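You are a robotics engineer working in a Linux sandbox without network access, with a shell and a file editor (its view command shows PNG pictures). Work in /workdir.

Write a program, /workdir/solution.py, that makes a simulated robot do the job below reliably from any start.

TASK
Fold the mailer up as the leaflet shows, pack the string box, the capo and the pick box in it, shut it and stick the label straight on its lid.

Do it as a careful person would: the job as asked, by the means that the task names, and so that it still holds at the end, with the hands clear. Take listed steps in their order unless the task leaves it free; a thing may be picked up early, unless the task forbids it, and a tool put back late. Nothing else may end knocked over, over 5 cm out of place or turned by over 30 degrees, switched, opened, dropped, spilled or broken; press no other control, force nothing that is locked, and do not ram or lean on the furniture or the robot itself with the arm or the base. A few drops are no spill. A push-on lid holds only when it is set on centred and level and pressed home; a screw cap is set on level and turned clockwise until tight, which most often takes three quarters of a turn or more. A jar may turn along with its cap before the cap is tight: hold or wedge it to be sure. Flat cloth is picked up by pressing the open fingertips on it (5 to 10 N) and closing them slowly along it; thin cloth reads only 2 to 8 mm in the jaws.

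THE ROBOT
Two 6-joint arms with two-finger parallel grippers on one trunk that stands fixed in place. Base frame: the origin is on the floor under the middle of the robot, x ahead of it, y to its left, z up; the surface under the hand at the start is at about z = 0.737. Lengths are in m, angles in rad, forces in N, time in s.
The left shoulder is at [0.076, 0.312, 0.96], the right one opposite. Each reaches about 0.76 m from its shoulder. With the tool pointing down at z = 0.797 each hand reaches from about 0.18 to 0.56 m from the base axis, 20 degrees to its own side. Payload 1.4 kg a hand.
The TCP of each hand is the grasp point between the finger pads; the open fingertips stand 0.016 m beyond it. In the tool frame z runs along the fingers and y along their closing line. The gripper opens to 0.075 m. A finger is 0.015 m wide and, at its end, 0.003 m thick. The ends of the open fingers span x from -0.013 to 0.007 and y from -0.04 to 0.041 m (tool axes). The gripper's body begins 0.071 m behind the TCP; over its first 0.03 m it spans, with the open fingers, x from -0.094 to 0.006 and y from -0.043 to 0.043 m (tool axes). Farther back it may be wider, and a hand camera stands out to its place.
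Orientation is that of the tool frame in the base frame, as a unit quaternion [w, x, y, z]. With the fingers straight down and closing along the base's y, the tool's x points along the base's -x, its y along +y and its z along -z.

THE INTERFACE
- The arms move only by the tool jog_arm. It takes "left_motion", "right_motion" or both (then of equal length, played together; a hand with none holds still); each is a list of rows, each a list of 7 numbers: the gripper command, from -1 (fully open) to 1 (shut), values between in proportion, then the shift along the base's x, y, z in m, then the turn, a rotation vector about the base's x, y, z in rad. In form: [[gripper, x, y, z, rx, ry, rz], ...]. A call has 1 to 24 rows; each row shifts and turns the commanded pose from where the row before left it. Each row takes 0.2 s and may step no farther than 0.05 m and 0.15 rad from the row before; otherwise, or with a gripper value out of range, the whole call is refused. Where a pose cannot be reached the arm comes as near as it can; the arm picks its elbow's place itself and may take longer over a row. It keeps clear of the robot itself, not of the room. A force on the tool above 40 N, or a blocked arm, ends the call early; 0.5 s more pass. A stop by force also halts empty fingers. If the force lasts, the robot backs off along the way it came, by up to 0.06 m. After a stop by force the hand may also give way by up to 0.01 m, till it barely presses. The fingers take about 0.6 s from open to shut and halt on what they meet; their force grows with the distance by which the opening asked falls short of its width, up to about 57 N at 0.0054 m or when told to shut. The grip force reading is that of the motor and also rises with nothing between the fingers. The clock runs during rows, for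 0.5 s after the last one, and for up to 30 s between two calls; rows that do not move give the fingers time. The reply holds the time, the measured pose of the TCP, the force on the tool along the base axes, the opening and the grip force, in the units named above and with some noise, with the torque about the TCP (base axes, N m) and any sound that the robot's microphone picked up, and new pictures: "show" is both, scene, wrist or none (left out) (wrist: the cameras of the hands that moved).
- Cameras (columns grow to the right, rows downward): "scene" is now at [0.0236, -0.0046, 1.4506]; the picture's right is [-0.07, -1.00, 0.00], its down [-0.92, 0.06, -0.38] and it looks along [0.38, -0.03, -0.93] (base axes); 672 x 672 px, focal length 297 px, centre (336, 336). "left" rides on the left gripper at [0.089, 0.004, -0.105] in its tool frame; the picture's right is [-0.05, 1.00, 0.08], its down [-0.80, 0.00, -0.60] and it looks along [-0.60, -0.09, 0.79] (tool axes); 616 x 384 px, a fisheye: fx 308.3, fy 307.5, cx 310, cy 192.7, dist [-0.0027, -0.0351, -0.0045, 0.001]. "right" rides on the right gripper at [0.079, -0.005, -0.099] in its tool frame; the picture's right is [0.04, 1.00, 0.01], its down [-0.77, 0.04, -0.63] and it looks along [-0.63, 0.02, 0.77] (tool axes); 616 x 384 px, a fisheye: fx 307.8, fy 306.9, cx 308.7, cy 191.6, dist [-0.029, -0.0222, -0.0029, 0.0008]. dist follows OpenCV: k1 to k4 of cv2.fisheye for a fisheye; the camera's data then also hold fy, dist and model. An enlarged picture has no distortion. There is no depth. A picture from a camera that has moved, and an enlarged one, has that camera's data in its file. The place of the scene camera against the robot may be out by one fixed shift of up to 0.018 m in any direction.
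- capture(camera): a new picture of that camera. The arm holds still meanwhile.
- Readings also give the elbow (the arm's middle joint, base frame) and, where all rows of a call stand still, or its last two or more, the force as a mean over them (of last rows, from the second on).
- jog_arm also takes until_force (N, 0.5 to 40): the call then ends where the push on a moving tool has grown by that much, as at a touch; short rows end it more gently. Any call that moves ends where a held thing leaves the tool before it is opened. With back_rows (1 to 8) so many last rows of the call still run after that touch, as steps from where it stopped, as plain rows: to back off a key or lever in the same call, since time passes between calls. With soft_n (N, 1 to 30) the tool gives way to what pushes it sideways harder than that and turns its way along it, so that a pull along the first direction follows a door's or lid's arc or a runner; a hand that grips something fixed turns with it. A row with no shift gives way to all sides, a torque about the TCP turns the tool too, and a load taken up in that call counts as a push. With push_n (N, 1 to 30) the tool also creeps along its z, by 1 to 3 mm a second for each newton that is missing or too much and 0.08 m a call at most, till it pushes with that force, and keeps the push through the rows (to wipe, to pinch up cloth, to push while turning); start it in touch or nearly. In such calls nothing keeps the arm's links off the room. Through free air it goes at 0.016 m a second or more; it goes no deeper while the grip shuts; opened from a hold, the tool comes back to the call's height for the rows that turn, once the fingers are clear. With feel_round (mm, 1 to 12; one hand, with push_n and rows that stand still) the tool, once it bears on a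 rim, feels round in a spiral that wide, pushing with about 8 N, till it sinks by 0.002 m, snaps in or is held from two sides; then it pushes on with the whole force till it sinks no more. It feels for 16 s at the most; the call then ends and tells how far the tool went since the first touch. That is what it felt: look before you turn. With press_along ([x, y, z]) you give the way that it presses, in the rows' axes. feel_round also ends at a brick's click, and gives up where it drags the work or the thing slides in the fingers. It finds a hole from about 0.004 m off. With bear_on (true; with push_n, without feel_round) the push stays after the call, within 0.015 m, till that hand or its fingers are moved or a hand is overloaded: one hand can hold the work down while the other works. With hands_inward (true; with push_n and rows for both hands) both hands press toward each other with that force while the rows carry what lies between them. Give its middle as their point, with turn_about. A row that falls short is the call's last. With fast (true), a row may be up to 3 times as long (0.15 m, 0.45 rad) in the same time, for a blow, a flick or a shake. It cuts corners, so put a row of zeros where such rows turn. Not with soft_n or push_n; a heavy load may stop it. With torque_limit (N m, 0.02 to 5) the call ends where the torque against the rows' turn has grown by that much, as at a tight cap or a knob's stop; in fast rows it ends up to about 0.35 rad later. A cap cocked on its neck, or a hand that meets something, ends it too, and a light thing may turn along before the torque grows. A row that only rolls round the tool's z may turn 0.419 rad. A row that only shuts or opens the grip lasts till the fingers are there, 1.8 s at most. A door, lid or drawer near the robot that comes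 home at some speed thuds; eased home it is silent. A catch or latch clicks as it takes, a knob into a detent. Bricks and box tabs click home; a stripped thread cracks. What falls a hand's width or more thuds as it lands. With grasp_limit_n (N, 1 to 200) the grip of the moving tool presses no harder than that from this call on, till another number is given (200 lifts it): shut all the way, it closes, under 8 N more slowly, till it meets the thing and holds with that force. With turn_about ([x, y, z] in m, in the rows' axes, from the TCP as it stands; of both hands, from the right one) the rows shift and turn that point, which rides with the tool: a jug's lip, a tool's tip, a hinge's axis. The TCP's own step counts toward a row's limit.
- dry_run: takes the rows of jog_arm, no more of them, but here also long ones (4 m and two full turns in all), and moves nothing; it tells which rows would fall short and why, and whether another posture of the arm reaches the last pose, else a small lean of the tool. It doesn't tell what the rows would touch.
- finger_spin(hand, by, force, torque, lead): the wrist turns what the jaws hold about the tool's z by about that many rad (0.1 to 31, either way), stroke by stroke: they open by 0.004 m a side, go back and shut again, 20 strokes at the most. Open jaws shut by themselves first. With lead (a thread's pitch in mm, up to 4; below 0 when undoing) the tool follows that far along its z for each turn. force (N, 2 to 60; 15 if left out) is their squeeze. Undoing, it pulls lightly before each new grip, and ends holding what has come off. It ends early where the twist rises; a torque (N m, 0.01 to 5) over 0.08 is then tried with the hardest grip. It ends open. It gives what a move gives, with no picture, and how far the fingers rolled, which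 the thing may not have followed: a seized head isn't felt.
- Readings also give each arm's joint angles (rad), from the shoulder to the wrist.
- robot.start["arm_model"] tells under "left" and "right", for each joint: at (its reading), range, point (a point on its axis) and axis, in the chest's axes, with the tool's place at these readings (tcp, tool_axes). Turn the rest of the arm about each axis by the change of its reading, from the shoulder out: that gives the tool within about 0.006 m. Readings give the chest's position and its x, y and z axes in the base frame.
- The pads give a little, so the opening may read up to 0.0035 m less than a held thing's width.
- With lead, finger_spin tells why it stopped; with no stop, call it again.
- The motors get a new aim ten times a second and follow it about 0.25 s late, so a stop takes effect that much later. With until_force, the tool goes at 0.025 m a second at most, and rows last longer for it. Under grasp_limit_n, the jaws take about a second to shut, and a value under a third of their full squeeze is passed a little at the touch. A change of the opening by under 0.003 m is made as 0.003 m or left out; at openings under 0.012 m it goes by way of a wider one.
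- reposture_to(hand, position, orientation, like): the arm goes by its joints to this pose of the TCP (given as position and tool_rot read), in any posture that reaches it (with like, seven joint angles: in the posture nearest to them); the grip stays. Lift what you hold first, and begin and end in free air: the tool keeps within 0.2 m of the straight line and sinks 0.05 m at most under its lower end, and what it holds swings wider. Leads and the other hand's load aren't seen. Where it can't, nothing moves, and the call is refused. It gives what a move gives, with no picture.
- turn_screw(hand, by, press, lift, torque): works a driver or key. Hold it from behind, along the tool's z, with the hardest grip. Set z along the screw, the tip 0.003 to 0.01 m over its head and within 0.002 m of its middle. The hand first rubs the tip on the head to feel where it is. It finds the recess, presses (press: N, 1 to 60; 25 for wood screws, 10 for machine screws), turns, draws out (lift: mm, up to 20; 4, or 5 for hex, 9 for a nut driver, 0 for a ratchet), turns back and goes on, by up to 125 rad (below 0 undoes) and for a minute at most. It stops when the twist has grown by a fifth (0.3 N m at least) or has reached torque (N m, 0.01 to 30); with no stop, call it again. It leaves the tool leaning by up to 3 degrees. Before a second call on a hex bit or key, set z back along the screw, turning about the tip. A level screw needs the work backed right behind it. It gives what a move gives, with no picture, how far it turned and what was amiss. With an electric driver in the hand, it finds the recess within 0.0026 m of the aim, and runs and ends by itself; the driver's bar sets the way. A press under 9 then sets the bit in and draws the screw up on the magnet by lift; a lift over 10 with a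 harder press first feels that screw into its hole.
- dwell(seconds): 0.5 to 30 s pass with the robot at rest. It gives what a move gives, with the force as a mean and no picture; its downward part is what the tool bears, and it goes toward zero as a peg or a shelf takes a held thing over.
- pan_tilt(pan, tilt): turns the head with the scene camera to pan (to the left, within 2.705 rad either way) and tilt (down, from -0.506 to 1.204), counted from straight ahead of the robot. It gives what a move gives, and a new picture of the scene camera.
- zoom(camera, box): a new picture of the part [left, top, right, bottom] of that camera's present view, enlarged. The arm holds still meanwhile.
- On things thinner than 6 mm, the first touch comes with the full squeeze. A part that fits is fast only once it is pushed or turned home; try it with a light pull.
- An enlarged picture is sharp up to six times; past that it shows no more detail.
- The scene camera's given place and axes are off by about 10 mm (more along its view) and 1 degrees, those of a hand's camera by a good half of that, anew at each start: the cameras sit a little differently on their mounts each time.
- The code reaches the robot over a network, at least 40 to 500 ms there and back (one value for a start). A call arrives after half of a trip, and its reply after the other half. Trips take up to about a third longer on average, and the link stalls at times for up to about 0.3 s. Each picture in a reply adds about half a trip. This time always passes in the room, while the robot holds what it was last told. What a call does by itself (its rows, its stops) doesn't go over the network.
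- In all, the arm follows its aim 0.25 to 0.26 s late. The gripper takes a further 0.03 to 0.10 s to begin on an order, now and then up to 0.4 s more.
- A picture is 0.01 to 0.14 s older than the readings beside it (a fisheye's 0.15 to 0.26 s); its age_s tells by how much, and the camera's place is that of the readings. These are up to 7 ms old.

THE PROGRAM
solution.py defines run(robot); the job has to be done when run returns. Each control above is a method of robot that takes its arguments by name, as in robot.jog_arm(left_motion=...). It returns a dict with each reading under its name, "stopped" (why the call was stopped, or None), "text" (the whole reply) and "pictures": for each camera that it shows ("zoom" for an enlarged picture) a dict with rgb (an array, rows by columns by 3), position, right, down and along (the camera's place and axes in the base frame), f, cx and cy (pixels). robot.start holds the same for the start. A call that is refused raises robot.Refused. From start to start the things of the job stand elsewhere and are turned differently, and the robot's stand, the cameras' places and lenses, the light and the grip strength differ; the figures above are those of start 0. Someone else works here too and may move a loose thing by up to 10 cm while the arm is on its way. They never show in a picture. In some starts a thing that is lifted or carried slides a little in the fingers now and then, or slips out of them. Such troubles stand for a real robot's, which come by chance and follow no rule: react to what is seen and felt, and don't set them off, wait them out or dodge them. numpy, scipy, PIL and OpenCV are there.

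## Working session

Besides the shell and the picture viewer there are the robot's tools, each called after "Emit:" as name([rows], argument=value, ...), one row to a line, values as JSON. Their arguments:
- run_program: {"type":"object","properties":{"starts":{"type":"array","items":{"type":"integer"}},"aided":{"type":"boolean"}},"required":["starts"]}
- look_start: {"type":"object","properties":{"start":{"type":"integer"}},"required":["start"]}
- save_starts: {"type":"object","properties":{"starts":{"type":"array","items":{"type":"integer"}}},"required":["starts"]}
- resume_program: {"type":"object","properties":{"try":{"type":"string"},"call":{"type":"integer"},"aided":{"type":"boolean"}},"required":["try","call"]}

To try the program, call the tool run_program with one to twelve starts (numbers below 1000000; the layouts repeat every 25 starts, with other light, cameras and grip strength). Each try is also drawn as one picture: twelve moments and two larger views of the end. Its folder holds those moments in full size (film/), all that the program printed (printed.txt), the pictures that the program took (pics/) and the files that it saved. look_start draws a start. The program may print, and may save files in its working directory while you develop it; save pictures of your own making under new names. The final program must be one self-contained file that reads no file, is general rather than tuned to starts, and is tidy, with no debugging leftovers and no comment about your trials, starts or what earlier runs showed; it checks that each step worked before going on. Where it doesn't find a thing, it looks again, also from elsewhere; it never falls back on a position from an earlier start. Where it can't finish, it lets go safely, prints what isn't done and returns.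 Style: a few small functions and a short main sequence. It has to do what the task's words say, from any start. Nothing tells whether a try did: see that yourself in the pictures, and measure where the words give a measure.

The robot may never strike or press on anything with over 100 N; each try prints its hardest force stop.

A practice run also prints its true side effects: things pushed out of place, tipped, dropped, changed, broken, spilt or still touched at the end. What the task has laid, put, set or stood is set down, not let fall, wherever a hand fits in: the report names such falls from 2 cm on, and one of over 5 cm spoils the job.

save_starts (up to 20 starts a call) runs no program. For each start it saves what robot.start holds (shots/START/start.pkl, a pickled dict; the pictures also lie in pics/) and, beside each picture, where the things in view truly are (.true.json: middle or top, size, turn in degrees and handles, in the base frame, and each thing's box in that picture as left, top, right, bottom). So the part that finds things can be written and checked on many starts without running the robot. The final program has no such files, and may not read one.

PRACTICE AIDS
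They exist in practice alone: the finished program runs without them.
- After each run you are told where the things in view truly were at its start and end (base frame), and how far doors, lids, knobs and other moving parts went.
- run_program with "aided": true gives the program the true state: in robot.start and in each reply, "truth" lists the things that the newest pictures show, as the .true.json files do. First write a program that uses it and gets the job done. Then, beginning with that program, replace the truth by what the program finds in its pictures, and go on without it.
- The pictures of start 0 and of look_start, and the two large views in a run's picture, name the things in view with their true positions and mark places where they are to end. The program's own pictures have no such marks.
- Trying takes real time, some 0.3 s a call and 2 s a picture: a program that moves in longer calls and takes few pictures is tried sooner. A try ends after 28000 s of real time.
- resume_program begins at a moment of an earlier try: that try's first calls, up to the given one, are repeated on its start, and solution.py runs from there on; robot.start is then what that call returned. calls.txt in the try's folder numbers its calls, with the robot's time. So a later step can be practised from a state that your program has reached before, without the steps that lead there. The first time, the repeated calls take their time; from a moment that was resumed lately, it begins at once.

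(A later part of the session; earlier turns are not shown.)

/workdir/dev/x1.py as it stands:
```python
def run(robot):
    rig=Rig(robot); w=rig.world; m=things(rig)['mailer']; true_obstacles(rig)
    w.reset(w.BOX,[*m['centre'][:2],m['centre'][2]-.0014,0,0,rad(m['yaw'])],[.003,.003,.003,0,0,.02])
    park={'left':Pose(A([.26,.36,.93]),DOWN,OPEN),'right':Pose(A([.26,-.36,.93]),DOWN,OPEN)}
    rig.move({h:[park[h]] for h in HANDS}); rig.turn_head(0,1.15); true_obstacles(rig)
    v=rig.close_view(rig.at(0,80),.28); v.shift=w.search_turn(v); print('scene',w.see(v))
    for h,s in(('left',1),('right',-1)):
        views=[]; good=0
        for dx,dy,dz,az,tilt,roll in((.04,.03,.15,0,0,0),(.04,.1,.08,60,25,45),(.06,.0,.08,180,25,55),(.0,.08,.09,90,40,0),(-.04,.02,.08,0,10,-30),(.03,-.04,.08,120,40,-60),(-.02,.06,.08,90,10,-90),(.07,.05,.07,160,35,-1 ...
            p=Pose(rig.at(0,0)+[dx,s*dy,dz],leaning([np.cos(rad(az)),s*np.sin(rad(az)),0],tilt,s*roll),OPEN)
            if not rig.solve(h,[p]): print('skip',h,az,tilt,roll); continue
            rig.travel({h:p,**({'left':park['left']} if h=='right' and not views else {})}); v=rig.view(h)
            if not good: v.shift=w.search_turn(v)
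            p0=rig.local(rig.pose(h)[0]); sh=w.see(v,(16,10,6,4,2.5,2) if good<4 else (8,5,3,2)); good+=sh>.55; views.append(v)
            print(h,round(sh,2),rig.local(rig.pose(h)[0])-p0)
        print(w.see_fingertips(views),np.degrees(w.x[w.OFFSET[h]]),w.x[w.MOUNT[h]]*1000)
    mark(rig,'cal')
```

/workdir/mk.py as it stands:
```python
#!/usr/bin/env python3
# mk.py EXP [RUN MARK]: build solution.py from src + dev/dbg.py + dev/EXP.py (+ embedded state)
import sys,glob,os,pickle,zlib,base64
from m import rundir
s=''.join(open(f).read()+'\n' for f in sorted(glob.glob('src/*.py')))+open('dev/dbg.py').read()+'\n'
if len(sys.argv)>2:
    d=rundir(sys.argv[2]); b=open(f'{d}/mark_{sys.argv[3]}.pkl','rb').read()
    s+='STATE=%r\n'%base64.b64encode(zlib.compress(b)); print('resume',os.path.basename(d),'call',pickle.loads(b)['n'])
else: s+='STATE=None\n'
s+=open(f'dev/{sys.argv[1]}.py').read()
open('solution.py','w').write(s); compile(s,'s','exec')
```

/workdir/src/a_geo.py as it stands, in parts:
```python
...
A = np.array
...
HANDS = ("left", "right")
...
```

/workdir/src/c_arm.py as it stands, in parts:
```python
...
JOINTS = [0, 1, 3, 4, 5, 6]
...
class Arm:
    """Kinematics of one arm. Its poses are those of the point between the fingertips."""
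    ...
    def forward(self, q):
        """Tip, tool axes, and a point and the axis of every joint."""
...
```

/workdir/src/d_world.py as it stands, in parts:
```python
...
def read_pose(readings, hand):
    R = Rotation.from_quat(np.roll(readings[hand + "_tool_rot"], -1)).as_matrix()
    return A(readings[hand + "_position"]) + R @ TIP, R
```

```bash
cd /workdir && cat dev/x4.py dev/x5.py dev/mock.py dev/lib.py dev/reach.py dev/top.py m.py; ls runs; ls shots/9 shots/9/pics
```

```text
def run(robot):
    rig=restore(robot); at=rig.at; L,R='left','right'; w=rig.world; U=rig.way(1,0)
    RR=T(rig,1,0,25,x=(0,-1,0))
    rig.move({R:[Pose(at(60,0,100),RR),Pose(at(50,80,8),RR)],L:[Pose(at(-215,80,120),DOWN,.03)]})
    rig.move({R:[Pose(at(50,80,0),RR),Pose(at(50,80,2),RR,0,-8*UP)]},step=.005); show(rig,R)
    v0=82; tilt=20; f=5; g=.05
    def P(r,a,f=0,d=0,h=0,t=None,g=.05):
        RR=T(rig,-1,0,tilt-min(a,tilt-2) if t is None else t,x=(0,-1,0)); e=-U*np.cos(rad(a))+UP*np.sin(rad(a))
        return Pose(at(-95,v0,h)+e*r/1000-RR[:,1]*g/2,RR,g,-f*e-d*UP)
    rig.move({L:[P(63,0,h=25),P(60,0,h=4)]}); rig.settle(L,within=.0012)
    rig.move({L:[P(60,0,h=-2),P(60,0,d=1.5,h=-1),P(56,0,f,1.5,h=-1)]+[P(56,a,f,h=-1) for a in(10,20,30,45)]},step=.003); peek(rig,-120,80,0,.07,'held')
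    rig.move({L:[P(75,45),P(70,2,t=35,g=.0)]},step=.01); peek(rig,-120,80,0,.07,'free')
    def F(a,r=38):
        t=max(min(65-a,40),0); RR=T(rig,-1,0,t,x=(0,-1,0)); e=-U*np.cos(rad(a))+UP*np.sin(rad(a)); n=U*np.sin(rad(a))+UP*np.cos(rad(a))
        return Pose(at(-95,v0,1.4)+e*r/1000-n*.004,RR,0)
    rig.move({L:[P(56,0,t=40,g=0,h=3),P(45,0,t=40,g=0,h=3)]},step=.01); last=10
    def dwell(t):
        while t>0: rig.call('dwell',seconds=min(t,30)); t-=30
    for a,t in((100,0),(100,0),(100,5),(100,20),(100,60)):
        rig.move({L:[F(b) for b in np.linspace(last,a,5)]},step=.02); dwell(t); show(rig,L,a); peek(rig,-100,80,20,.08,f'held {t}')
        last=20
        rig.move({L:[F(b) for b in np.linspace(a,last,5)]},step=.02); peek(rig,-100,80,20,.08,'free')
    for t in(5,20,60): dwell(t); peek(rig,-100,80,20,.08,f'free {t}')
import re
def lean(azimuth,tilt,roll):
    a=rad(azimuth); return rot(A([-np.sin(a),np.cos(a),0])*rad(tilt))@rot(UP*rad(roll))@DOWN
def run(robot):
    rig=Rig(robot); rng=np.random.default_rng(0); out=[]
    rig.move({'left':[Pose(A([.36,.27,.9]),DOWN)],'right':[Pose(A([.36,-.27,.9]),DOWN)]})
    def row(a,b): return [1.,*map(float,b[0]-b[1]@TIP-a[0]+a[1]@TIP),*map(float,rotvec(b[1]@a[1].T))]
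    for kind,N in(('arm',70),('body',50)):
      k=0
      while k<N:
        RL=lean(rng.uniform(45,225),rng.uniform(0,50),rng.uniform(-130,70)); RR=lean(-rng.uniform(45,225),rng.uniform(0,50 if kind=='arm' else 85),-rng.uniform(-130,70))
        pL=A([rng.uniform(.33,.48),rng.uniform(0,.1),rng.uniform(.74,.8)]) if kind=='arm' else rig.sent['left'][0]
        if kind=='body': RL=rig.sent['left'][1]
        d=A([0,1,0.]) if kind=='arm' else A([-1.,0,0]); pR=pL+[rng.uniform(-.08,.08),-.32,0] if kind=='arm' else A([.5,rng.uniform(-.45,0),0]); pR[2]=rng.uniform(.74,.82)
        qL,e=rig.arms['left'].inverse(pL,RL,rig.joints('left')); q=rig.joints('right'); Q=[]
        if e>1e-3: continue
        cL,rL=rig.arms['left'].balls(qL); first=None
        for i in range(70):
            q,e=rig.arms['right'].inverse(pR+d*.005*i,RR,q)
            if e>1e-3: break
            Q.append(q); c,r=rig.arms['right'].balls(q)
            gap=(np.linalg.norm(c[:,None]-cL,axis=2)-r[:,None]-rL).min() if kind=='arm' else (np.hypot(np.maximum(c[:,0]-.17,0),np.maximum(c[:,2]-.893,0))-r)[np.r_[0:12,23:27]].min()
            if gap<.055 and first is None: first=i
            if first is not None and i>first+22: break
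        if not first or len(Q)<first+15: continue
        n=min(22,len(Q)-first-1); k+=1
        r=robot.dry_run(left_motion=[row(rig.sent['left'],(pL,RL))]+[[1.,0,0,0,0,0,0]]*n,right_motion=[row(rig.sent['right'],(pR+d*.005*first,RR))]+[[1.,*map(float,d*.005),0,0,0]]*n)
        out.append((kind,qL,Q[first:],r['text']))
        if k==1: print(r['text'][:500],list(r))
    pickle.dump(out,open('probe.pkl','wb'))
"""kinematic stand-in for the robot: catches crashes and out-of-reach rows"""
import sys,pickle,json,runpy,os,numpy as np
sys.path.insert(0,'/workdir/dev')
from base import *
class Refused(Exception): pass
class Mock:
    Refused=Refused
    def __init__(s,n):
        s.start=pickle.load(open(f'/workdir/shots/{n}/start.pkl','rb'))
        T={}
        for c in['scene','left','right']:
            for t in json.load(open(f'/workdir/shots/{n}/pics/000_{c}.true.json'))['things']: T[t['name']]=t
        s.start['truth']=list(T.values()); s.r=dict(s.start); s.k={h:Kin(s.start,h) for h in('left','right')}; s.n=0; s.t=0
        s.c={h:(A(s.r[h+'_position']),quat(s.r[h+'_tool_rot'])) for h in s.k}
    def resume(s,d):
        s.r.update(d['now']); s.start=dict(s.r); s.c={h:(p-R@A([-.002,0,.016]),R) for h,(p,R) in d['sent'].items()}
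    def reply(s,text=''):
        s.n+=1; r=dict(s.r); r['text']=text; r['stopped']=None; r['t']=s.t; r['pictures']=dict(s.start['pictures'],zoom=s.start['pictures']['scene']); return r
    def jog_arm(s,left_motion=None,right_motion=None,**k):
        text=[]
        for h,rows in(('left',left_motion),('right',right_motion)):
            if rows is None: continue
            assert 1<=len(rows)<=24
            p,R=s.c[h]; q=A(s.r[h+'_joint angles'])[J]; bad=None
            for i,row in enumerate(rows):
                row=A(row); assert abs(row[0])<=1 and np.linalg.norm(row[1:4])<=.05 and np.linalg.norm(row[4:])<=.15,row
                p=p+row[1:4]; R=rotv(row[4:])@R; q,e=s.k[h].ik(p,R,q,.02)
                if e>1e-3:
                    bad=bad or f'{h} hand out of reach row {i} q {np.round(q,2)} e {e:.3f}'; p,R=s.k[h].fk(q)[:2]
            if bad: text.append(bad)
            s.c[h]=(p,R); qq=np.zeros(7); qq[J]=q; s.r[h+'_joint angles']=list(qq); s.r[h+'_position']=list(p); x=Rot.from_matrix(R).as_quat(); s.r[h+'_tool_rot']=[x[3],*x[:3]]
            s.r[h+'_finger_gap']=.075*(1-rows[-1][0])/2
        s.t+=.2*len(left_motion or right_motion)+.5
        return s.reply('\n'.join(text))
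    def __getattr__(s,n): return lambda **k:s.reply()
if __name__=='__main__':
    os.makedirs('/tmp/mock',exist_ok=True); os.chdir('/tmp/mock')
    m=Mock(int(sys.argv[1])); runpy.run_path('/workdir/solution.py')['run'](m); print('mock calls',m.n,'t',m.t)
import glob,json,pickle,sys,os,time
for f in sorted(glob.glob('/workdir/src/[a-d]_*.py')): exec(open(f).read())
from PIL import Image
np.set_printoptions(suppress=True,precision=2,linewidth=170)
def loadpic(f):
    p=json.load(open(f[:-4]+'.json')); p['rgb']=A(Image.open(f).convert('RGB')); return p
def draw(view):
    im=view.rgb.copy(); uv,vis,good=view.marks
    for q,g in zip(uv[vis],good[vis]): cv2.circle(im,(int(round(q[0])),int(round(q[1]))),1,(0,255,0) if g else (255,0,0),-1)
    return im
exec(open('/workdir/dev/lib.py').read())
st=pickle.load(open('/workdir/shots/7/start.pkl','rb')); arm=Arm(st,'left'); print(arm.range.T)
def lean(azimuth,tilt,roll):
    a=rad(azimuth); return rot(A([-np.sin(a),np.cos(a),0])*rad(tilt))@rot(UP*rad(roll))@DOWN
for p in eval(sys.argv[1]):
    p=A(p); q0,_=arm.inverse(p,DOWN,A(st['left_joint angles'])[JOINTS]); print('at',p,q0,'  rows: roll (camera side: 0 robot, 90 right, -90 left); cols: lean azimuth 0(far) 45 90(left) ...')
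    for roll in(-180,-135,-90,-45,0,45,90):
        row=[]
        for az in range(0,360,45):
            best=-1
            for tilt in range(90,-1,-5):
                R=lean(az,tilt,roll); qq=q0.copy(); qq[5]=np.clip(q0[5]+rad(roll),-2,2)
                if min(arm.inverse(p,R,q)[1] for q in(qq,q0))<1e-3: best=tilt;break
            row.append(best)
        print(f'{roll:5d}',' '.join(f'{b:3d}' for b in row))
exec(open('/workdir/dev/lib.py').read())
tiles=[]
for n in eval(sys.argv[1]):
    st=pickle.load(open(f'shots/{n}/start.pkl','rb')); T={}
    for c in['scene','left','right']:
        for t in json.load(open(f'shots/{n}/pics/000_{c}.true.json'))['things']: T[t['name']]=t
    f=f'runs/006_start{n}/pics/002_scene.png'
    cam=Camera(loadpic(f) if os.path.exists(f) else st['pictures']['scene']); z=T['mailer']['centre'][2] if 'mailer' in T else .74
    s=float(sys.argv[2]); xs=np.arange(1.0,.15,-s); ys=np.arange(.75,-.65,-s)
    X=np.stack([*np.meshgrid(xs,ys,indexing='ij'),np.full((len(xs),len(ys)),z)],-1); uv=cam.project(X).astype(np.float32)
    im=cv2.remap(cam.rgb,uv[...,0],uv[...,1],cv2.INTER_LINEAR); px=lambda p:(int((.75-p[1])/s),int((1-p[0])/s))
    for x in(.3,.5,.7): cv2.line(im,px((x,.75)),px((x,-.65)),(0,255,255),1)
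    for y in(-.3,0,.3): cv2.line(im,px((1,y)),px((.15,y)),(0,255,255),1)
    if 'label' in T:
        t=T['label']; R=rot([0,0,rad(t['yaw'])]); c=A(t['centre'])+R@[0,.038,0]
        cv2.polylines(im,[A([px(c+R@[a*.06,b*.059,0]) for a,b in((1,1),(1,-1),(-1,-1),(-1,1))])],True,(255,0,0),1)
    cv2.putText(im,str(n),(3,18),0,.7,(255,255,0),2); tiles.append(im)
c=int(sys.argv[3])
while len(tiles)%c: tiles.append(tiles[0]*0)
Image.fromarray(np.vstack([np.hstack(tiles[i:i+c]) for i in range(0,len(tiles),c)])).save('/tmp/a.png')
import sys,glob,os,re
from PIL import Image,ImageDraw
# usage: m.py RUN(or 'last') width cols pattern...   (pattern: glob on pic names, or index range a-b)
def rundir(x):
    if x=='last': return sorted(glob.glob('runs/*'),key=os.path.getmtime)[-1]
    return sorted(glob.glob('runs/'+x+'*'))[-1] if not os.path.isdir('runs/'+x) else 'runs/'+x
if __name__=='__main__':
    d=rundir(sys.argv[1]); w=int(sys.argv[2]); cols=int(sys.argv[3]); fs=[]
    for p in sys.argv[4:]:
        if '/' in p: fs+=sorted(glob.glob(d+'/'+p))
        elif re.match(r'^\d+-\d+(:\w+)?$',p):
            r,*k=p.split(':'); a,b=map(int,r.split('-')); fs+=[f for f in sorted(glob.glob(d+'/pics/*'+(k[0] if k else '')+'.png')) if a<=int(os.path.basename(f).split('_')[0])<=b]
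        else: fs+=sorted(glob.glob(d+'/pics/'+p+'*.png'))
    ims=[Image.open(f).convert('RGB') for f in fs]
    ims=[i.resize((w,int(i.height*w/i.width)),Image.LANCZOS) for i in ims]
    rows=[ims[i:i+cols] for i in range(0,len(ims),cols)]
    H=sum(max(i.height for i in r) for r in rows); M=Image.new('RGB',(w*min(cols,len(ims)),H)); y=0;k=0
    for r in rows:
        for j,i in enumerate(r):
            ImageDraw.Draw(i).text((3,3),os.path.basename(fs[k])[:-4],fill=(255,255,0)); M.paste(i,(j*w,y));k+=1
        y+=max(i.height for i in r)
    M.save('/tmp/a.png'); print(d,len(fs),M.size)
002_start1
004_start0
005_start0
006_start1
006_start10
006_start11
006_start12
006_start2
006_start3
006_start4
006_start5
006_start6
006_start7
006_start8
006_start9
007_start7
008_start7
009_start12
009_start17
009_start7
010_start12
010_start7
011_start7
012_start7
013_start7
014_start7
015_start7
016_start7
017_start7
018_start7
019_start7
020_start7
021_start7
shots/9:
pics
start.pkl

shots/9/pics:
000_left.json
000_left.png
000_left.true.json
000_right.json
000_right.png
000_right.true.json
000_scene.json
000_scene.png
000_scene.true.json
```

View /workdir/start0/pics/000_scene.png

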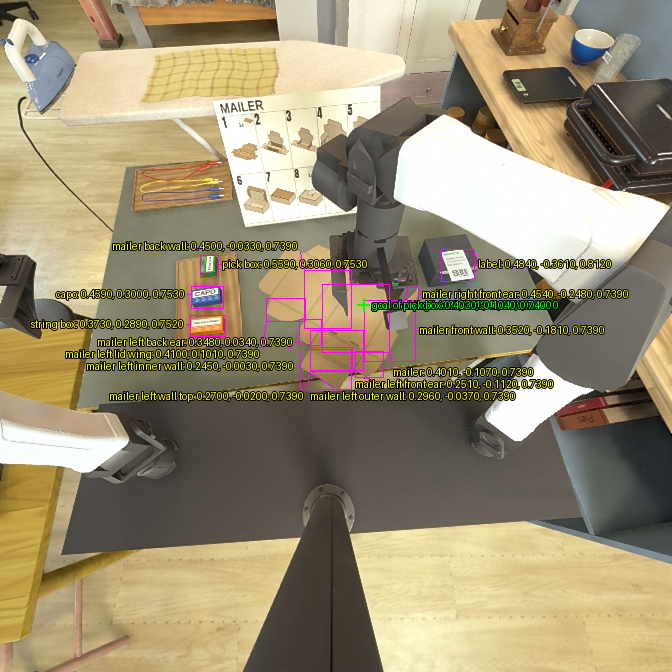

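```bash
cd /workdir && python3 - <<'E'
import json
for n in range(25):
    T={}
    for c in['scene','left','right']:
        for t in json.load(open(f'shots/{n}/pics/000_{c}.true.json'))['things']: T[t['name']]=t
    m=T.get('mailer'); l=T.get('label')
    print(n,m and (m['centre'],round(m['yaw'])),l and (l['centre'][:2],round(l['yaw'])))
E
./mk.py x1; python3 dev/mock.py 17; python3 dev/top.py "(9,17,3,13,11,7)" .003 3
```

```text
0 ([0.401, -0.107, 0.739], -34) ([0.484, -0.361], -83)
1 ([0.498, 0.035, 0.74], 36) ([0.649, -0.198], -86)
2 ([0.359, 0.099, 0.748], -66) ([0.503, -0.22], -81)
3 ([0.443, 0.141, 0.745], -94) ([0.565, -0.142], -80)
4 ([0.393, -0.197, 0.746], -73) ([0.329, -0.477], -108)
5 ([0.456, 0.017, 0.733], 159) ([0.576, -0.315], -87)
6 ([0.473, -0.112, 0.744], -131) ([0.473, -0.443], -97)
7 ([0.344, 0.01, 0.736], -88) ([0.482, -0.247], -91)
8 ([0.353, -0.006, 0.744], -115) ([0.492, -0.297], -86)
9 ([0.474, 0.046, 0.737], -94) ([0.565, -0.272], -91)
10 ([0.411, -0.073, 0.749], -59) ([0.434, -0.404], -96)
11 ([0.376, -0.082, 0.739], -84) ([0.391, -0.411], -102)
12 ([0.392, 0.035, 0.734], -69) ([0.481, -0.266], -85)
13 ([0.399, 0.083, 0.751], -89) ([0.572, -0.274], -74)
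14 ([0.393, 0.112, 0.737], -103) ([0.551, -0.199], -84)
15 ([0.476, 0.047, 0.749], -52) ([0.551, -0.286], -83)
16 ([0.458, -0.009, 0.751], -65) ([0.554, -0.277], -81)
17 ([0.357, -0.066, 0.733], -92) ([0.452, -0.309], -91)
18 ([0.471, -0.063, 0.741], -65) ([0.443, -0.354], -101)
19 ([0.423, 0.12, 0.751], -76) ([0.516, -0.172], -78)
20 ([0.49, 0.081, 0.744], -136) ([0.498, -0.262], -97)
21 ([0.44, 0.008, 0.739], -47) ([0.48, -0.263], -100)
22 ([0.359, 0.205, 0.744], -62) ([0.558, -0.072], -78)
23 ([0.414, -0.147, 0.738], -119) ([0.387, -0.447], -103)
24 ([0.423, 0.059, 0.742], -178) ([0.429, -0.332], -93)
scene 0.8693009118541033
skip left 0 0 0
left 0.95 [ 6.9 20.2  3.5]
left 0.77 [-8.8  0.5 -3.6]
left 0.9 [-0.5  0.   0.5]
left 0.76 [-1.4 -0.7  1.6]
left 0.78 [-0.4  0.8  0.4]
left 0.74 [-0.5 -0.6 -0.1]
left 0.75 [-0.1 -0.1  0.1]
False [ 1.8 -1.  -0.7 -0.5 -0.5  0.1] [ 11.8  13.   23.8 -23.    7.7 -32.5]
right 0.86 [10.2 -4.4 -6.3]
right 0.84 [-4.3  6.2 -0.5]
right 0.88 [-2.8  0.6  0.7]
right 0.82 [-0.7  0.9  0.3]
right 0.96 [-1.   0.7  0.8]
right 0.96 [-0.8  0.4  0.8]
right 0.96 [-0.1  0.   0.2]
skip right 160 35 -100
True [ 1.3  1.8 -0.5  0.2  0.3  0. ] [-10.1  20.1   2.   16.8  -9.8 -35.9]
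mark cal 31 t 34.900000000000006
mock calls 31 t 34.900000000000006
```

View /tmp/a.png

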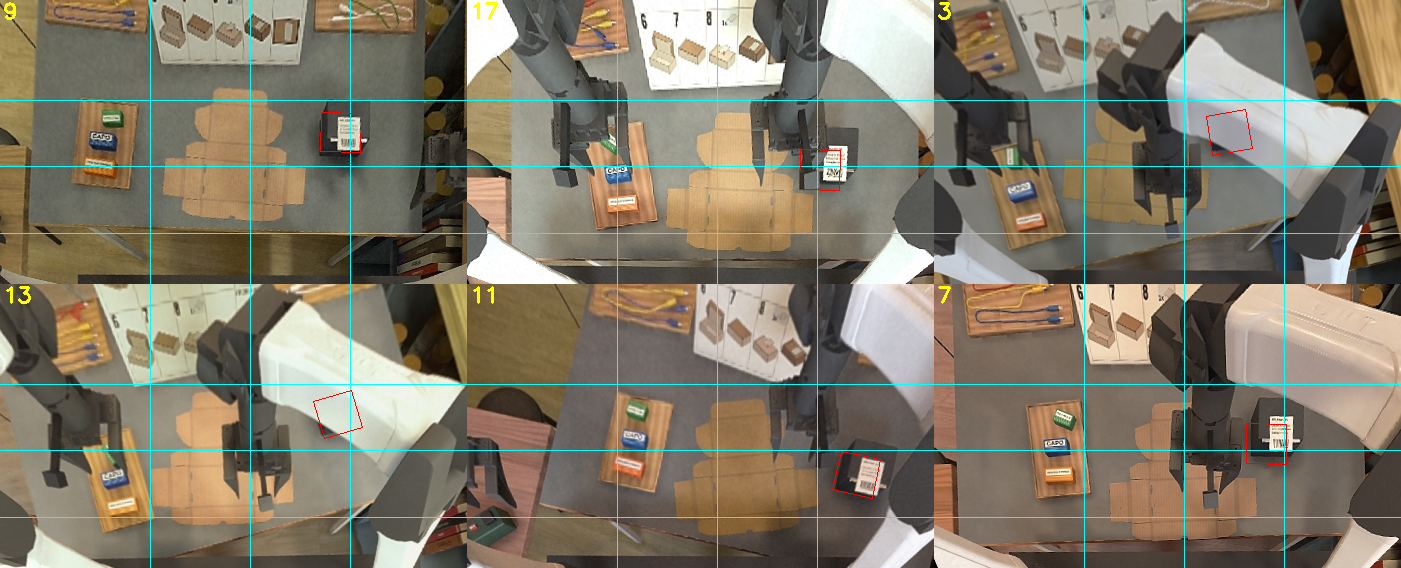

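```bash
cd /workdir && sed -i 's/(.04,.03,.15,0,0,0)/(.0,.03,.13,0,0,0)/' dev/x1.py && ./mk.py x1 && python3 dev/mock.py 11 | grep -E "skip|mock" ; python3 dev/mock.py 13 | grep -E "skip|mock"
```

```text
skip left 0 0 0
skip left 0 10 -30
skip right 160 35 -100
mock calls 29 t 33.00000000000001
skip right 0 0 0
skip right 0 10 -30
mock calls 31 t 35.099999999999994
```

Emit:
run_program(starts=[11,13], aided=true)

```text
start 11: the program ran to its end; ended at 40 s after 29 calls; force stops 0; side effects: none; picture: runs/022_start11/film.png
truly, at the start (base frame, m): mailer middle [0.376, -0.082, 0.739], turned -84.0 degrees; string box middle [0.448, 0.267, 0.752], turned -105.0 degrees; mailer inside top [0.38, -0.082, 0.74], turned -84.0 degrees; capo middle [0.529, 0.25, 0.753], turned -102.0 degrees; pick box middle [0.616, 0.244, 0.752], turned 71.0 degrees; label middle [0.391, -0.411, 0.812], turned -102.0 degrees; mailer right outer wall middle [0.389, -0.207, 0.739], turned to 0.0 degrees (shut 90.0, open 0.0); mailer right front ear middle [0.301, -0.212, 0.739], turned to -0.0 degrees (shut 90.0, open 0.0); mailer right wall top middle [0.392, -0.238, 0.739], turned to 0.0 degrees (shut 90.0, open 0.0); mailer front wall middle [0.288, -0.091, 0.739], turned to 0.0 degrees (shut 90.0, open 0.0); mailer right inner wall middle [0.395, -0.268, 0.739], turned to 0.0 degrees (shut 90.0, open 0.0); mailer right back ear middle [0.476, -0.195, 0.739], turned to 0.0 degrees (shut 90.0, open 0.0); black player clock key middle [0.286, 0.661, 0.779], slid to -0.0 (shut 0.0, open 0.003); mailer back wall middle [0.465, -0.073, 0.739], turned to -0.0 degrees (shut 90.0, open 0.0); clock reset key middle [0.259, 0.704, 0.776], slid to -0.0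 (shut 0.0, open 0.003); mailer right lid wing middle [0.564, -0.171, 0.739], turned to 0.0 degrees (shut 90.0, open 0.0)
truly, at the end (base frame, m): mailer middle [0.376, -0.082, 0.739], turned -84.0 degrees; string box middle [0.448, 0.267, 0.752], turned -105.0 degrees; mailer inside top [0.38, -0.082, 0.74], turned -84.0 degrees; capo middle [0.529, 0.25, 0.753], turned -102.0 degrees; pick box middle [0.616, 0.244, 0.752], turned 71.0 degrees; label middle [0.391, -0.411, 0.812], turned -102.0 degrees; mailer right outer wall middle [0.389, -0.207, 0.739], turned to 0.0 degrees (shut 90.0, open 0.0); mailer right front ear middle [0.301, -0.212, 0.739], turned to -0.0 degrees (shut 90.0, open 0.0); mailer front wall middle [0.288, -0.091, 0.739], turned to 0.0 degrees (shut 90.0, open 0.0); mailer right wall top middle [0.392, -0.238, 0.739], turned to 0.0 degrees (shut 90.0, open 0.0); mailer right back ear middle [0.476, -0.195, 0.739], turned to 0.0 degrees (shut 90.0, open 0.0); mailer right inner wall middle [0.395, -0.268, 0.739], turned to 0.0 degrees (shut 90.0, open 0.0); mailer back wall middle [0.465, -0.073, 0.739], turned to -0.0 degrees (shut 90.0, open 0.0); mailer left outer wall middle [0.363, 0.043, 0.739], turned to 0.0 degrees (shut 90.0, open 0.0); mailer left front ear middle [0.276, 0.031, 0.739], turned to -0.0 degrees (shut 90.0, open 0.0); mailer right lid wing middle [0.564, -0.171, 0.739], turned to 0.0 degrees (shut 90.0, open 0.0)
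truly, parts that move: mailer right outer wall turns from 90 (shut) to 0 (open) degrees: 0 at the start, 0 to 0 on the way, 0 at the end; mailer right front ear turns from 90 (shut) to 0 (open) degrees: -0 at the start, -0 to -0 on the way, -0 at the end; mailer right wall top turns from 90 (shut) to 0 (open) degrees: 0 at the start, 0 to 0 on the way, 0 at the end; mailer front wall turns from 90 (shut) to 0 (open) degrees: 0 at the start, 0 to 0 on the way, 0 at the end; mailer right inner wall turns from 90 (shut) to 0 (open) degrees: 0 at the start, 0 to 0 on the way, 0 at the end; mailer right back ear turns from 90 (shut) to 0 (open) degrees: 0 at the start, 0 to 0 on the way, 0 at the end; black player clock key slides from 0 (shut) to 3 (open) mm: -0 at the start, -0 to -0 on the way, -0 at the end; mailer back wall turns from 90 (shut) to 0 (open) degrees: -0 at the start, -0 to -0 on the way, -0 at the end
scene 0.8996960486322189
skip left 0 0 0
left 0.91 [ 7.1 11.5 -1.9]
left 0.85 [ 2.6 -6.4  5.1]
left 0.91 [-2.3 -3.1 -0.3]
skip left 0 10 -30
left 0.99 [-0.2 -1.4  0.1]
left 0.93 [-1.  -0.8  0.8]
left 0.95 [0.  0.  0.2]
True [ 1.2 -1.4  0.1 -3.3  1.7  0.4] [-3.4 -0.8 12.  -2.1 -5.2 -1.5]
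right 0.96 [ 7.2  9.  -0. ]
right 0.93 [0.8 3.3 2.8]
right 0.93 [ 0.3 -2.   0.2]
right 0.94 [-1.5 -0.6  2. ]
right 0.97 [-0.5  0.1 -0.1]
right 1.0 [ 0.2  0.1 -0.2]
right 0.94 [-0.  -0.2  0. ]
skip right 160 35 -100
True [-1.9 -0.8 -0.5  0.4 -1.8 -2.4] [ -6.1   3.1   9.2  -0.9  -7.  -11.6]
mark cal 29 t 39.9

start 13: the program ran to its end; ended at 48 s after 31 calls; force stops 0; side effects: none; picture: runs/022_start13/film.png
truly, at the start (base frame, m): mailer middle [0.399, 0.083, 0.751], turned -89.0 degrees; string box middle [0.335, 0.376, 0.764], turned -79.0 degrees; mailer inside top [0.403, 0.083, 0.753], turned -89.0 degrees; capo middle [0.419, 0.398, 0.765], turned -76.0 degrees; pick box middle [0.491, 0.401, 0.765], turned -145.0 degrees; label middle [0.572, -0.274, 0.825], turned -74.0 degrees; mailer right front ear middle [0.313, -0.04, 0.751], turned to -0.0 degrees (shut 90.0, open 0.0); mailer left inner wall middle [0.397, 0.27, 0.751], turned to 0.0 degrees (shut 90.0, open 0.0); mailer left wall top middle [0.398, 0.24, 0.751], turned to 0.0 degrees (shut 90.0, open 0.0); mailer front wall middle [0.31, 0.082, 0.751], turned to 0.0 degrees (shut 90.0, open 0.0); mailer left front ear middle [0.31, 0.204, 0.751], turned to -0.0 degrees (shut 90.0, open 0.0); mailer left outer wall middle [0.398, 0.209, 0.751], turned to 0.0 degrees (shut 90.0, open 0.0); spares tray middle [0.419, 0.398, 0.755], turned -76.0 degrees; mailer right outer wall middle [0.4, -0.043, 0.751], turned to 0.0 degrees (shut 90.0, open 0.0); mailer right wall top middle [0.401, -0.074, 0.751], turned to 0.0 degrees (shut 90.0, open 0.0); mailer right inner wall middle [0.401, -0.104, 0.751], turned to 0.0 degrees (shut 90.0, open 0.0)
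truly, at the end (base frame, m): mailer middle [0.399, 0.083, 0.751], turned -89.0 degrees; string box middle [0.335, 0.376, 0.764], turned -79.0 degrees; mailer inside top [0.403, 0.083, 0.753], turned -89.0 degrees; capo middle [0.419, 0.398, 0.765], turned -76.0 degrees; pick box middle [0.491, 0.401, 0.765], turned -145.0 degrees; label middle [0.572, -0.274, 0.825], turned -74.0 degrees; mailer back wall middle [0.488, 0.084, 0.751], turned to -0.0 degrees (shut 90.0, open 0.0); mailer right back ear middle [0.488, -0.039, 0.751], turned to 0.0 degrees (shut 90.0, open 0.0); mailer right outer wall middle [0.4, -0.043, 0.751], turned to 0.0 degrees (shut 90.0, open 0.0); mailer right wall top middle [0.401, -0.074, 0.751], turned to 0.0 degrees (shut 90.0, open 0.0); mailer right lid wing middle [0.578, -0.023, 0.751], turned to 0.0 degrees (shut 90.0, open 0.0); mailer lid middle [0.576, 0.084, 0.751], turned to -0.0 degrees (shut 90.0, open 0.0); mailer right inner wall middle [0.401, -0.104, 0.751], turned to 0.0 degrees (shut 90.0, open 0.0); mailer front wall middle [0.31, 0.082, 0.751], turned to 0.0 degrees (shut 90.0, open 0.0); mailer right front ear middle [0.313, -0.04, 0.751], turned to -0.0 degrees (shut 90.0, open 0.0); mailer left back ear middle [0.486, 0.206, 0.751], turned to 0.0 degrees (shut 90.0, open 0.0)
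truly, parts that move: mailer right front ear turns from 90 (shut) to 0 (open) degrees: -0 at the start, -0 to -0 on the way, -0 at the end; mailer left inner wall turns from 90 (shut) to 0 (open) degrees: 0 at the start, 0 to 0 on the way, 0 at the end; mailer left wall top turns from 90 (shut) to 0 (open) degrees: 0 at the start, 0 to 0 on the way, 0 at the end; mailer front wall turns from 90 (shut) to 0 (open) degrees: 0 at the start, 0 to 0 on the way, 0 at the end; mailer left front ear turns from 90 (shut) to 0 (open) degrees: -0 at the start, -0 to -0 on the way, -0 at the end; mailer left outer wall turns from 90 (shut) to 0 (open) degrees: 0 at the start, 0 to 0 on the way, 0 at the end; mailer right outer wall turns from 90 (shut) to 0 (open) degrees: 0 at the start, 0 to 0 on the way, 0 at the end; mailer right wall top turns from 90 (shut) to 0 (open) degrees: 0 at the start, 0 to 0 on the way, 0 at the end
scene 0.9179331306990881
left 0.91 [5.8 1.6 6.1]
left 0.94 [-3.3  0.3 -0.5]
left 0.88 [-0.8 -0.8 -1.6]
left 0.93 [ 0.3 -0.2 -0.1]
left 0.91 [ 0.2  0.2 -0.2]
left 1.0 [-0.4  0.  -0.3]
left 0.99 [ 0.2 -0.2  0. ]
left 0.96 [ 0.  -0.  -0.1]
True [ 0.2 -1.   0.1 -1.   0.7  0.2] [-3.7 -4.  -6.8 -6.5 -3.3 -2.9]
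skip right 0 0 0
right 0.93 [0.4 0.5 0.2]
right 0.98 [10.7  6.8  0.3]
right 0.88 [-5.   1.9  4.8]
skip right 0 10 -30
right 0.91 [-0.3  0.6  0.1]
right 0.89 [-0.1 -0.3 -0.2]
right 0.86 [-0.1  0.   0.1]
True [-1.9  0.3 -1.3  3.  -2.1 -1.8] [ 4.  -5.1  7.8 -2.3 -2.2  6. ]
mark cal 31 t 47.7
```

```bash
cd /workdir && python3 - <<'E'
exec(open('dev/lib.py').read())
np.set_printoptions(precision=4)
for n in (11,3):
  st=pickle.load(open(f'shots/{n}/start.pkl','rb'))
  print(st['chest position'],st['chest axes'])
  for h in HANDS:
    arm=Arm(st,h); p,R,pts,ax=arm.forward(A([0,0,0,0,np.pi/2,0.]))
    print(h,arm.range.T.tolist()); print(np.c_[pts,ax]); print(p,R.ravel())
    print('fk vs reading',arm.forward(A(st[h+'_joint angles'])[JOINTS])[0]-read_pose(st,h)[0])
E
```

```text
[0.0001, -0.0001, 0.9601] [[1.0, 0.0, 0.0], [0.0, 1.0, 0.0], [0.0, 0.0, 1.0]]
left [[-2.58309, -1.53589, 0.03491, -1.53589, 0.03491, -2.05949], [3.01942, 2.05949, 3.05433, 1.53589, 3.10669, 2.05949]]
[[ 0.0601  0.2999  0.9192  0.      0.     -1.    ]
 [ 0.08    0.2999  0.9601  0.0001  1.      0.    ]
 [ 0.0801  0.2999  1.2241  0.0001  1.     -0.    ]
 [ 0.0201  0.2999  1.4692  0.0001  1.      0.    ]
 [-0.0194  0.2999  1.5431 -1.      0.0001  0.0002]
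 [ 0.0201  0.2999  1.5785 -0.0001 -0.     -1.    ]]
[0.0621 0.2999 1.7255] [ 1.      0.0002  0.0001 -0.0002  1.      0.     -0.0001 -0.      1.    ]
fk vs reading [ 0.0002 -0.0004  0.0001]
right [[-2.58309, -1.53589, 0.03491, -1.53589, 0.03491, -2.05949], [3.01942, 2.05949, 3.05433, 1.53589, 3.10669, 2.05949]]
[[ 0.0601 -0.3001  0.9192  0.      0.      1.    ]
 [ 0.0802 -0.3001  0.9601 -0.      1.      0.    ]
 [ 0.0802 -0.3001  1.224  -0.      1.     -0.    ]
 [ 0.0201 -0.3001  1.469  -0.      1.      0.    ]
 [-0.0194 -0.3001  1.5431  1.      0.      0.    ]
 [ 0.0201 -0.3     1.5783 -0.0001  0.0001  1.    ]]
[ 0.0621 -0.3001  1.7253] [ 1.     -0.0001 -0.0001  0.0001  1.      0.0001  0.0001 -0.0001  1.    ]
fk vs reading [ 0.0003 -0.0005  0.0004]
[0.0, -0.0001, 0.96] [[1.0, 0.0, 0.0], [0.0, 1.0, 0.0], [0.0, 0.0, 1.0]]
left [[-2.58309, -1.53589, 0.03491, -1.53589, 0.03491, -2.05949], [3.01942, 2.05949, 3.05433, 1.53589, 3.10669, 2.05949]]
[[ 0.06    0.2999  0.9191  0.      0.     -1.    ]
 [ 0.08    0.2998  0.96   -0.      1.      0.    ]
 [ 0.08    0.2998  1.224  -0.      1.     -0.    ]
 [ 0.02    0.2999  1.4689 -0.      1.     -0.    ]
 [-0.0195  0.2999  1.543  -1.     -0.      0.    ]
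 [ 0.02    0.2999  1.5782 -0.0001  0.0001 -1.    ]]
[0.062  0.2999 1.7252] [ 1.     -0.      0.0001  0.      1.     -0.0001 -0.0001  0.0001  1.    ]
fk vs reading [ 0.0002 -0.0001  0.0006]
right [[-2.58309, -1.53589, 0.03491, -1.53589, 0.03491, -2.05949], [3.01942, 2.05949, 3.05433, 1.53589, 3.10669, 2.05949]]
[[ 0.06   -0.3001  0.9191  0.      0.      1.    ]
 [ 0.08   -0.3001  0.96    0.      1.      0.    ]
 [ 0.08   -0.3001  1.224   0.      1.     -0.    ]
 [ 0.02   -0.3001  1.469   0.      1.      0.    ]
 [-0.0194 -0.3002  1.5429  1.     -0.      0.0001]
 [ 0.02   -0.3001  1.5783 -0.0001  0.      1.    ]]
[ 0.062  -0.3001  1.7253] [ 1.     -0.     -0.0001  0.      1.     -0.      0.0001  0.      1.    ]
fk vs reading [ 0.0001 -0.0001 -0.0002]
```

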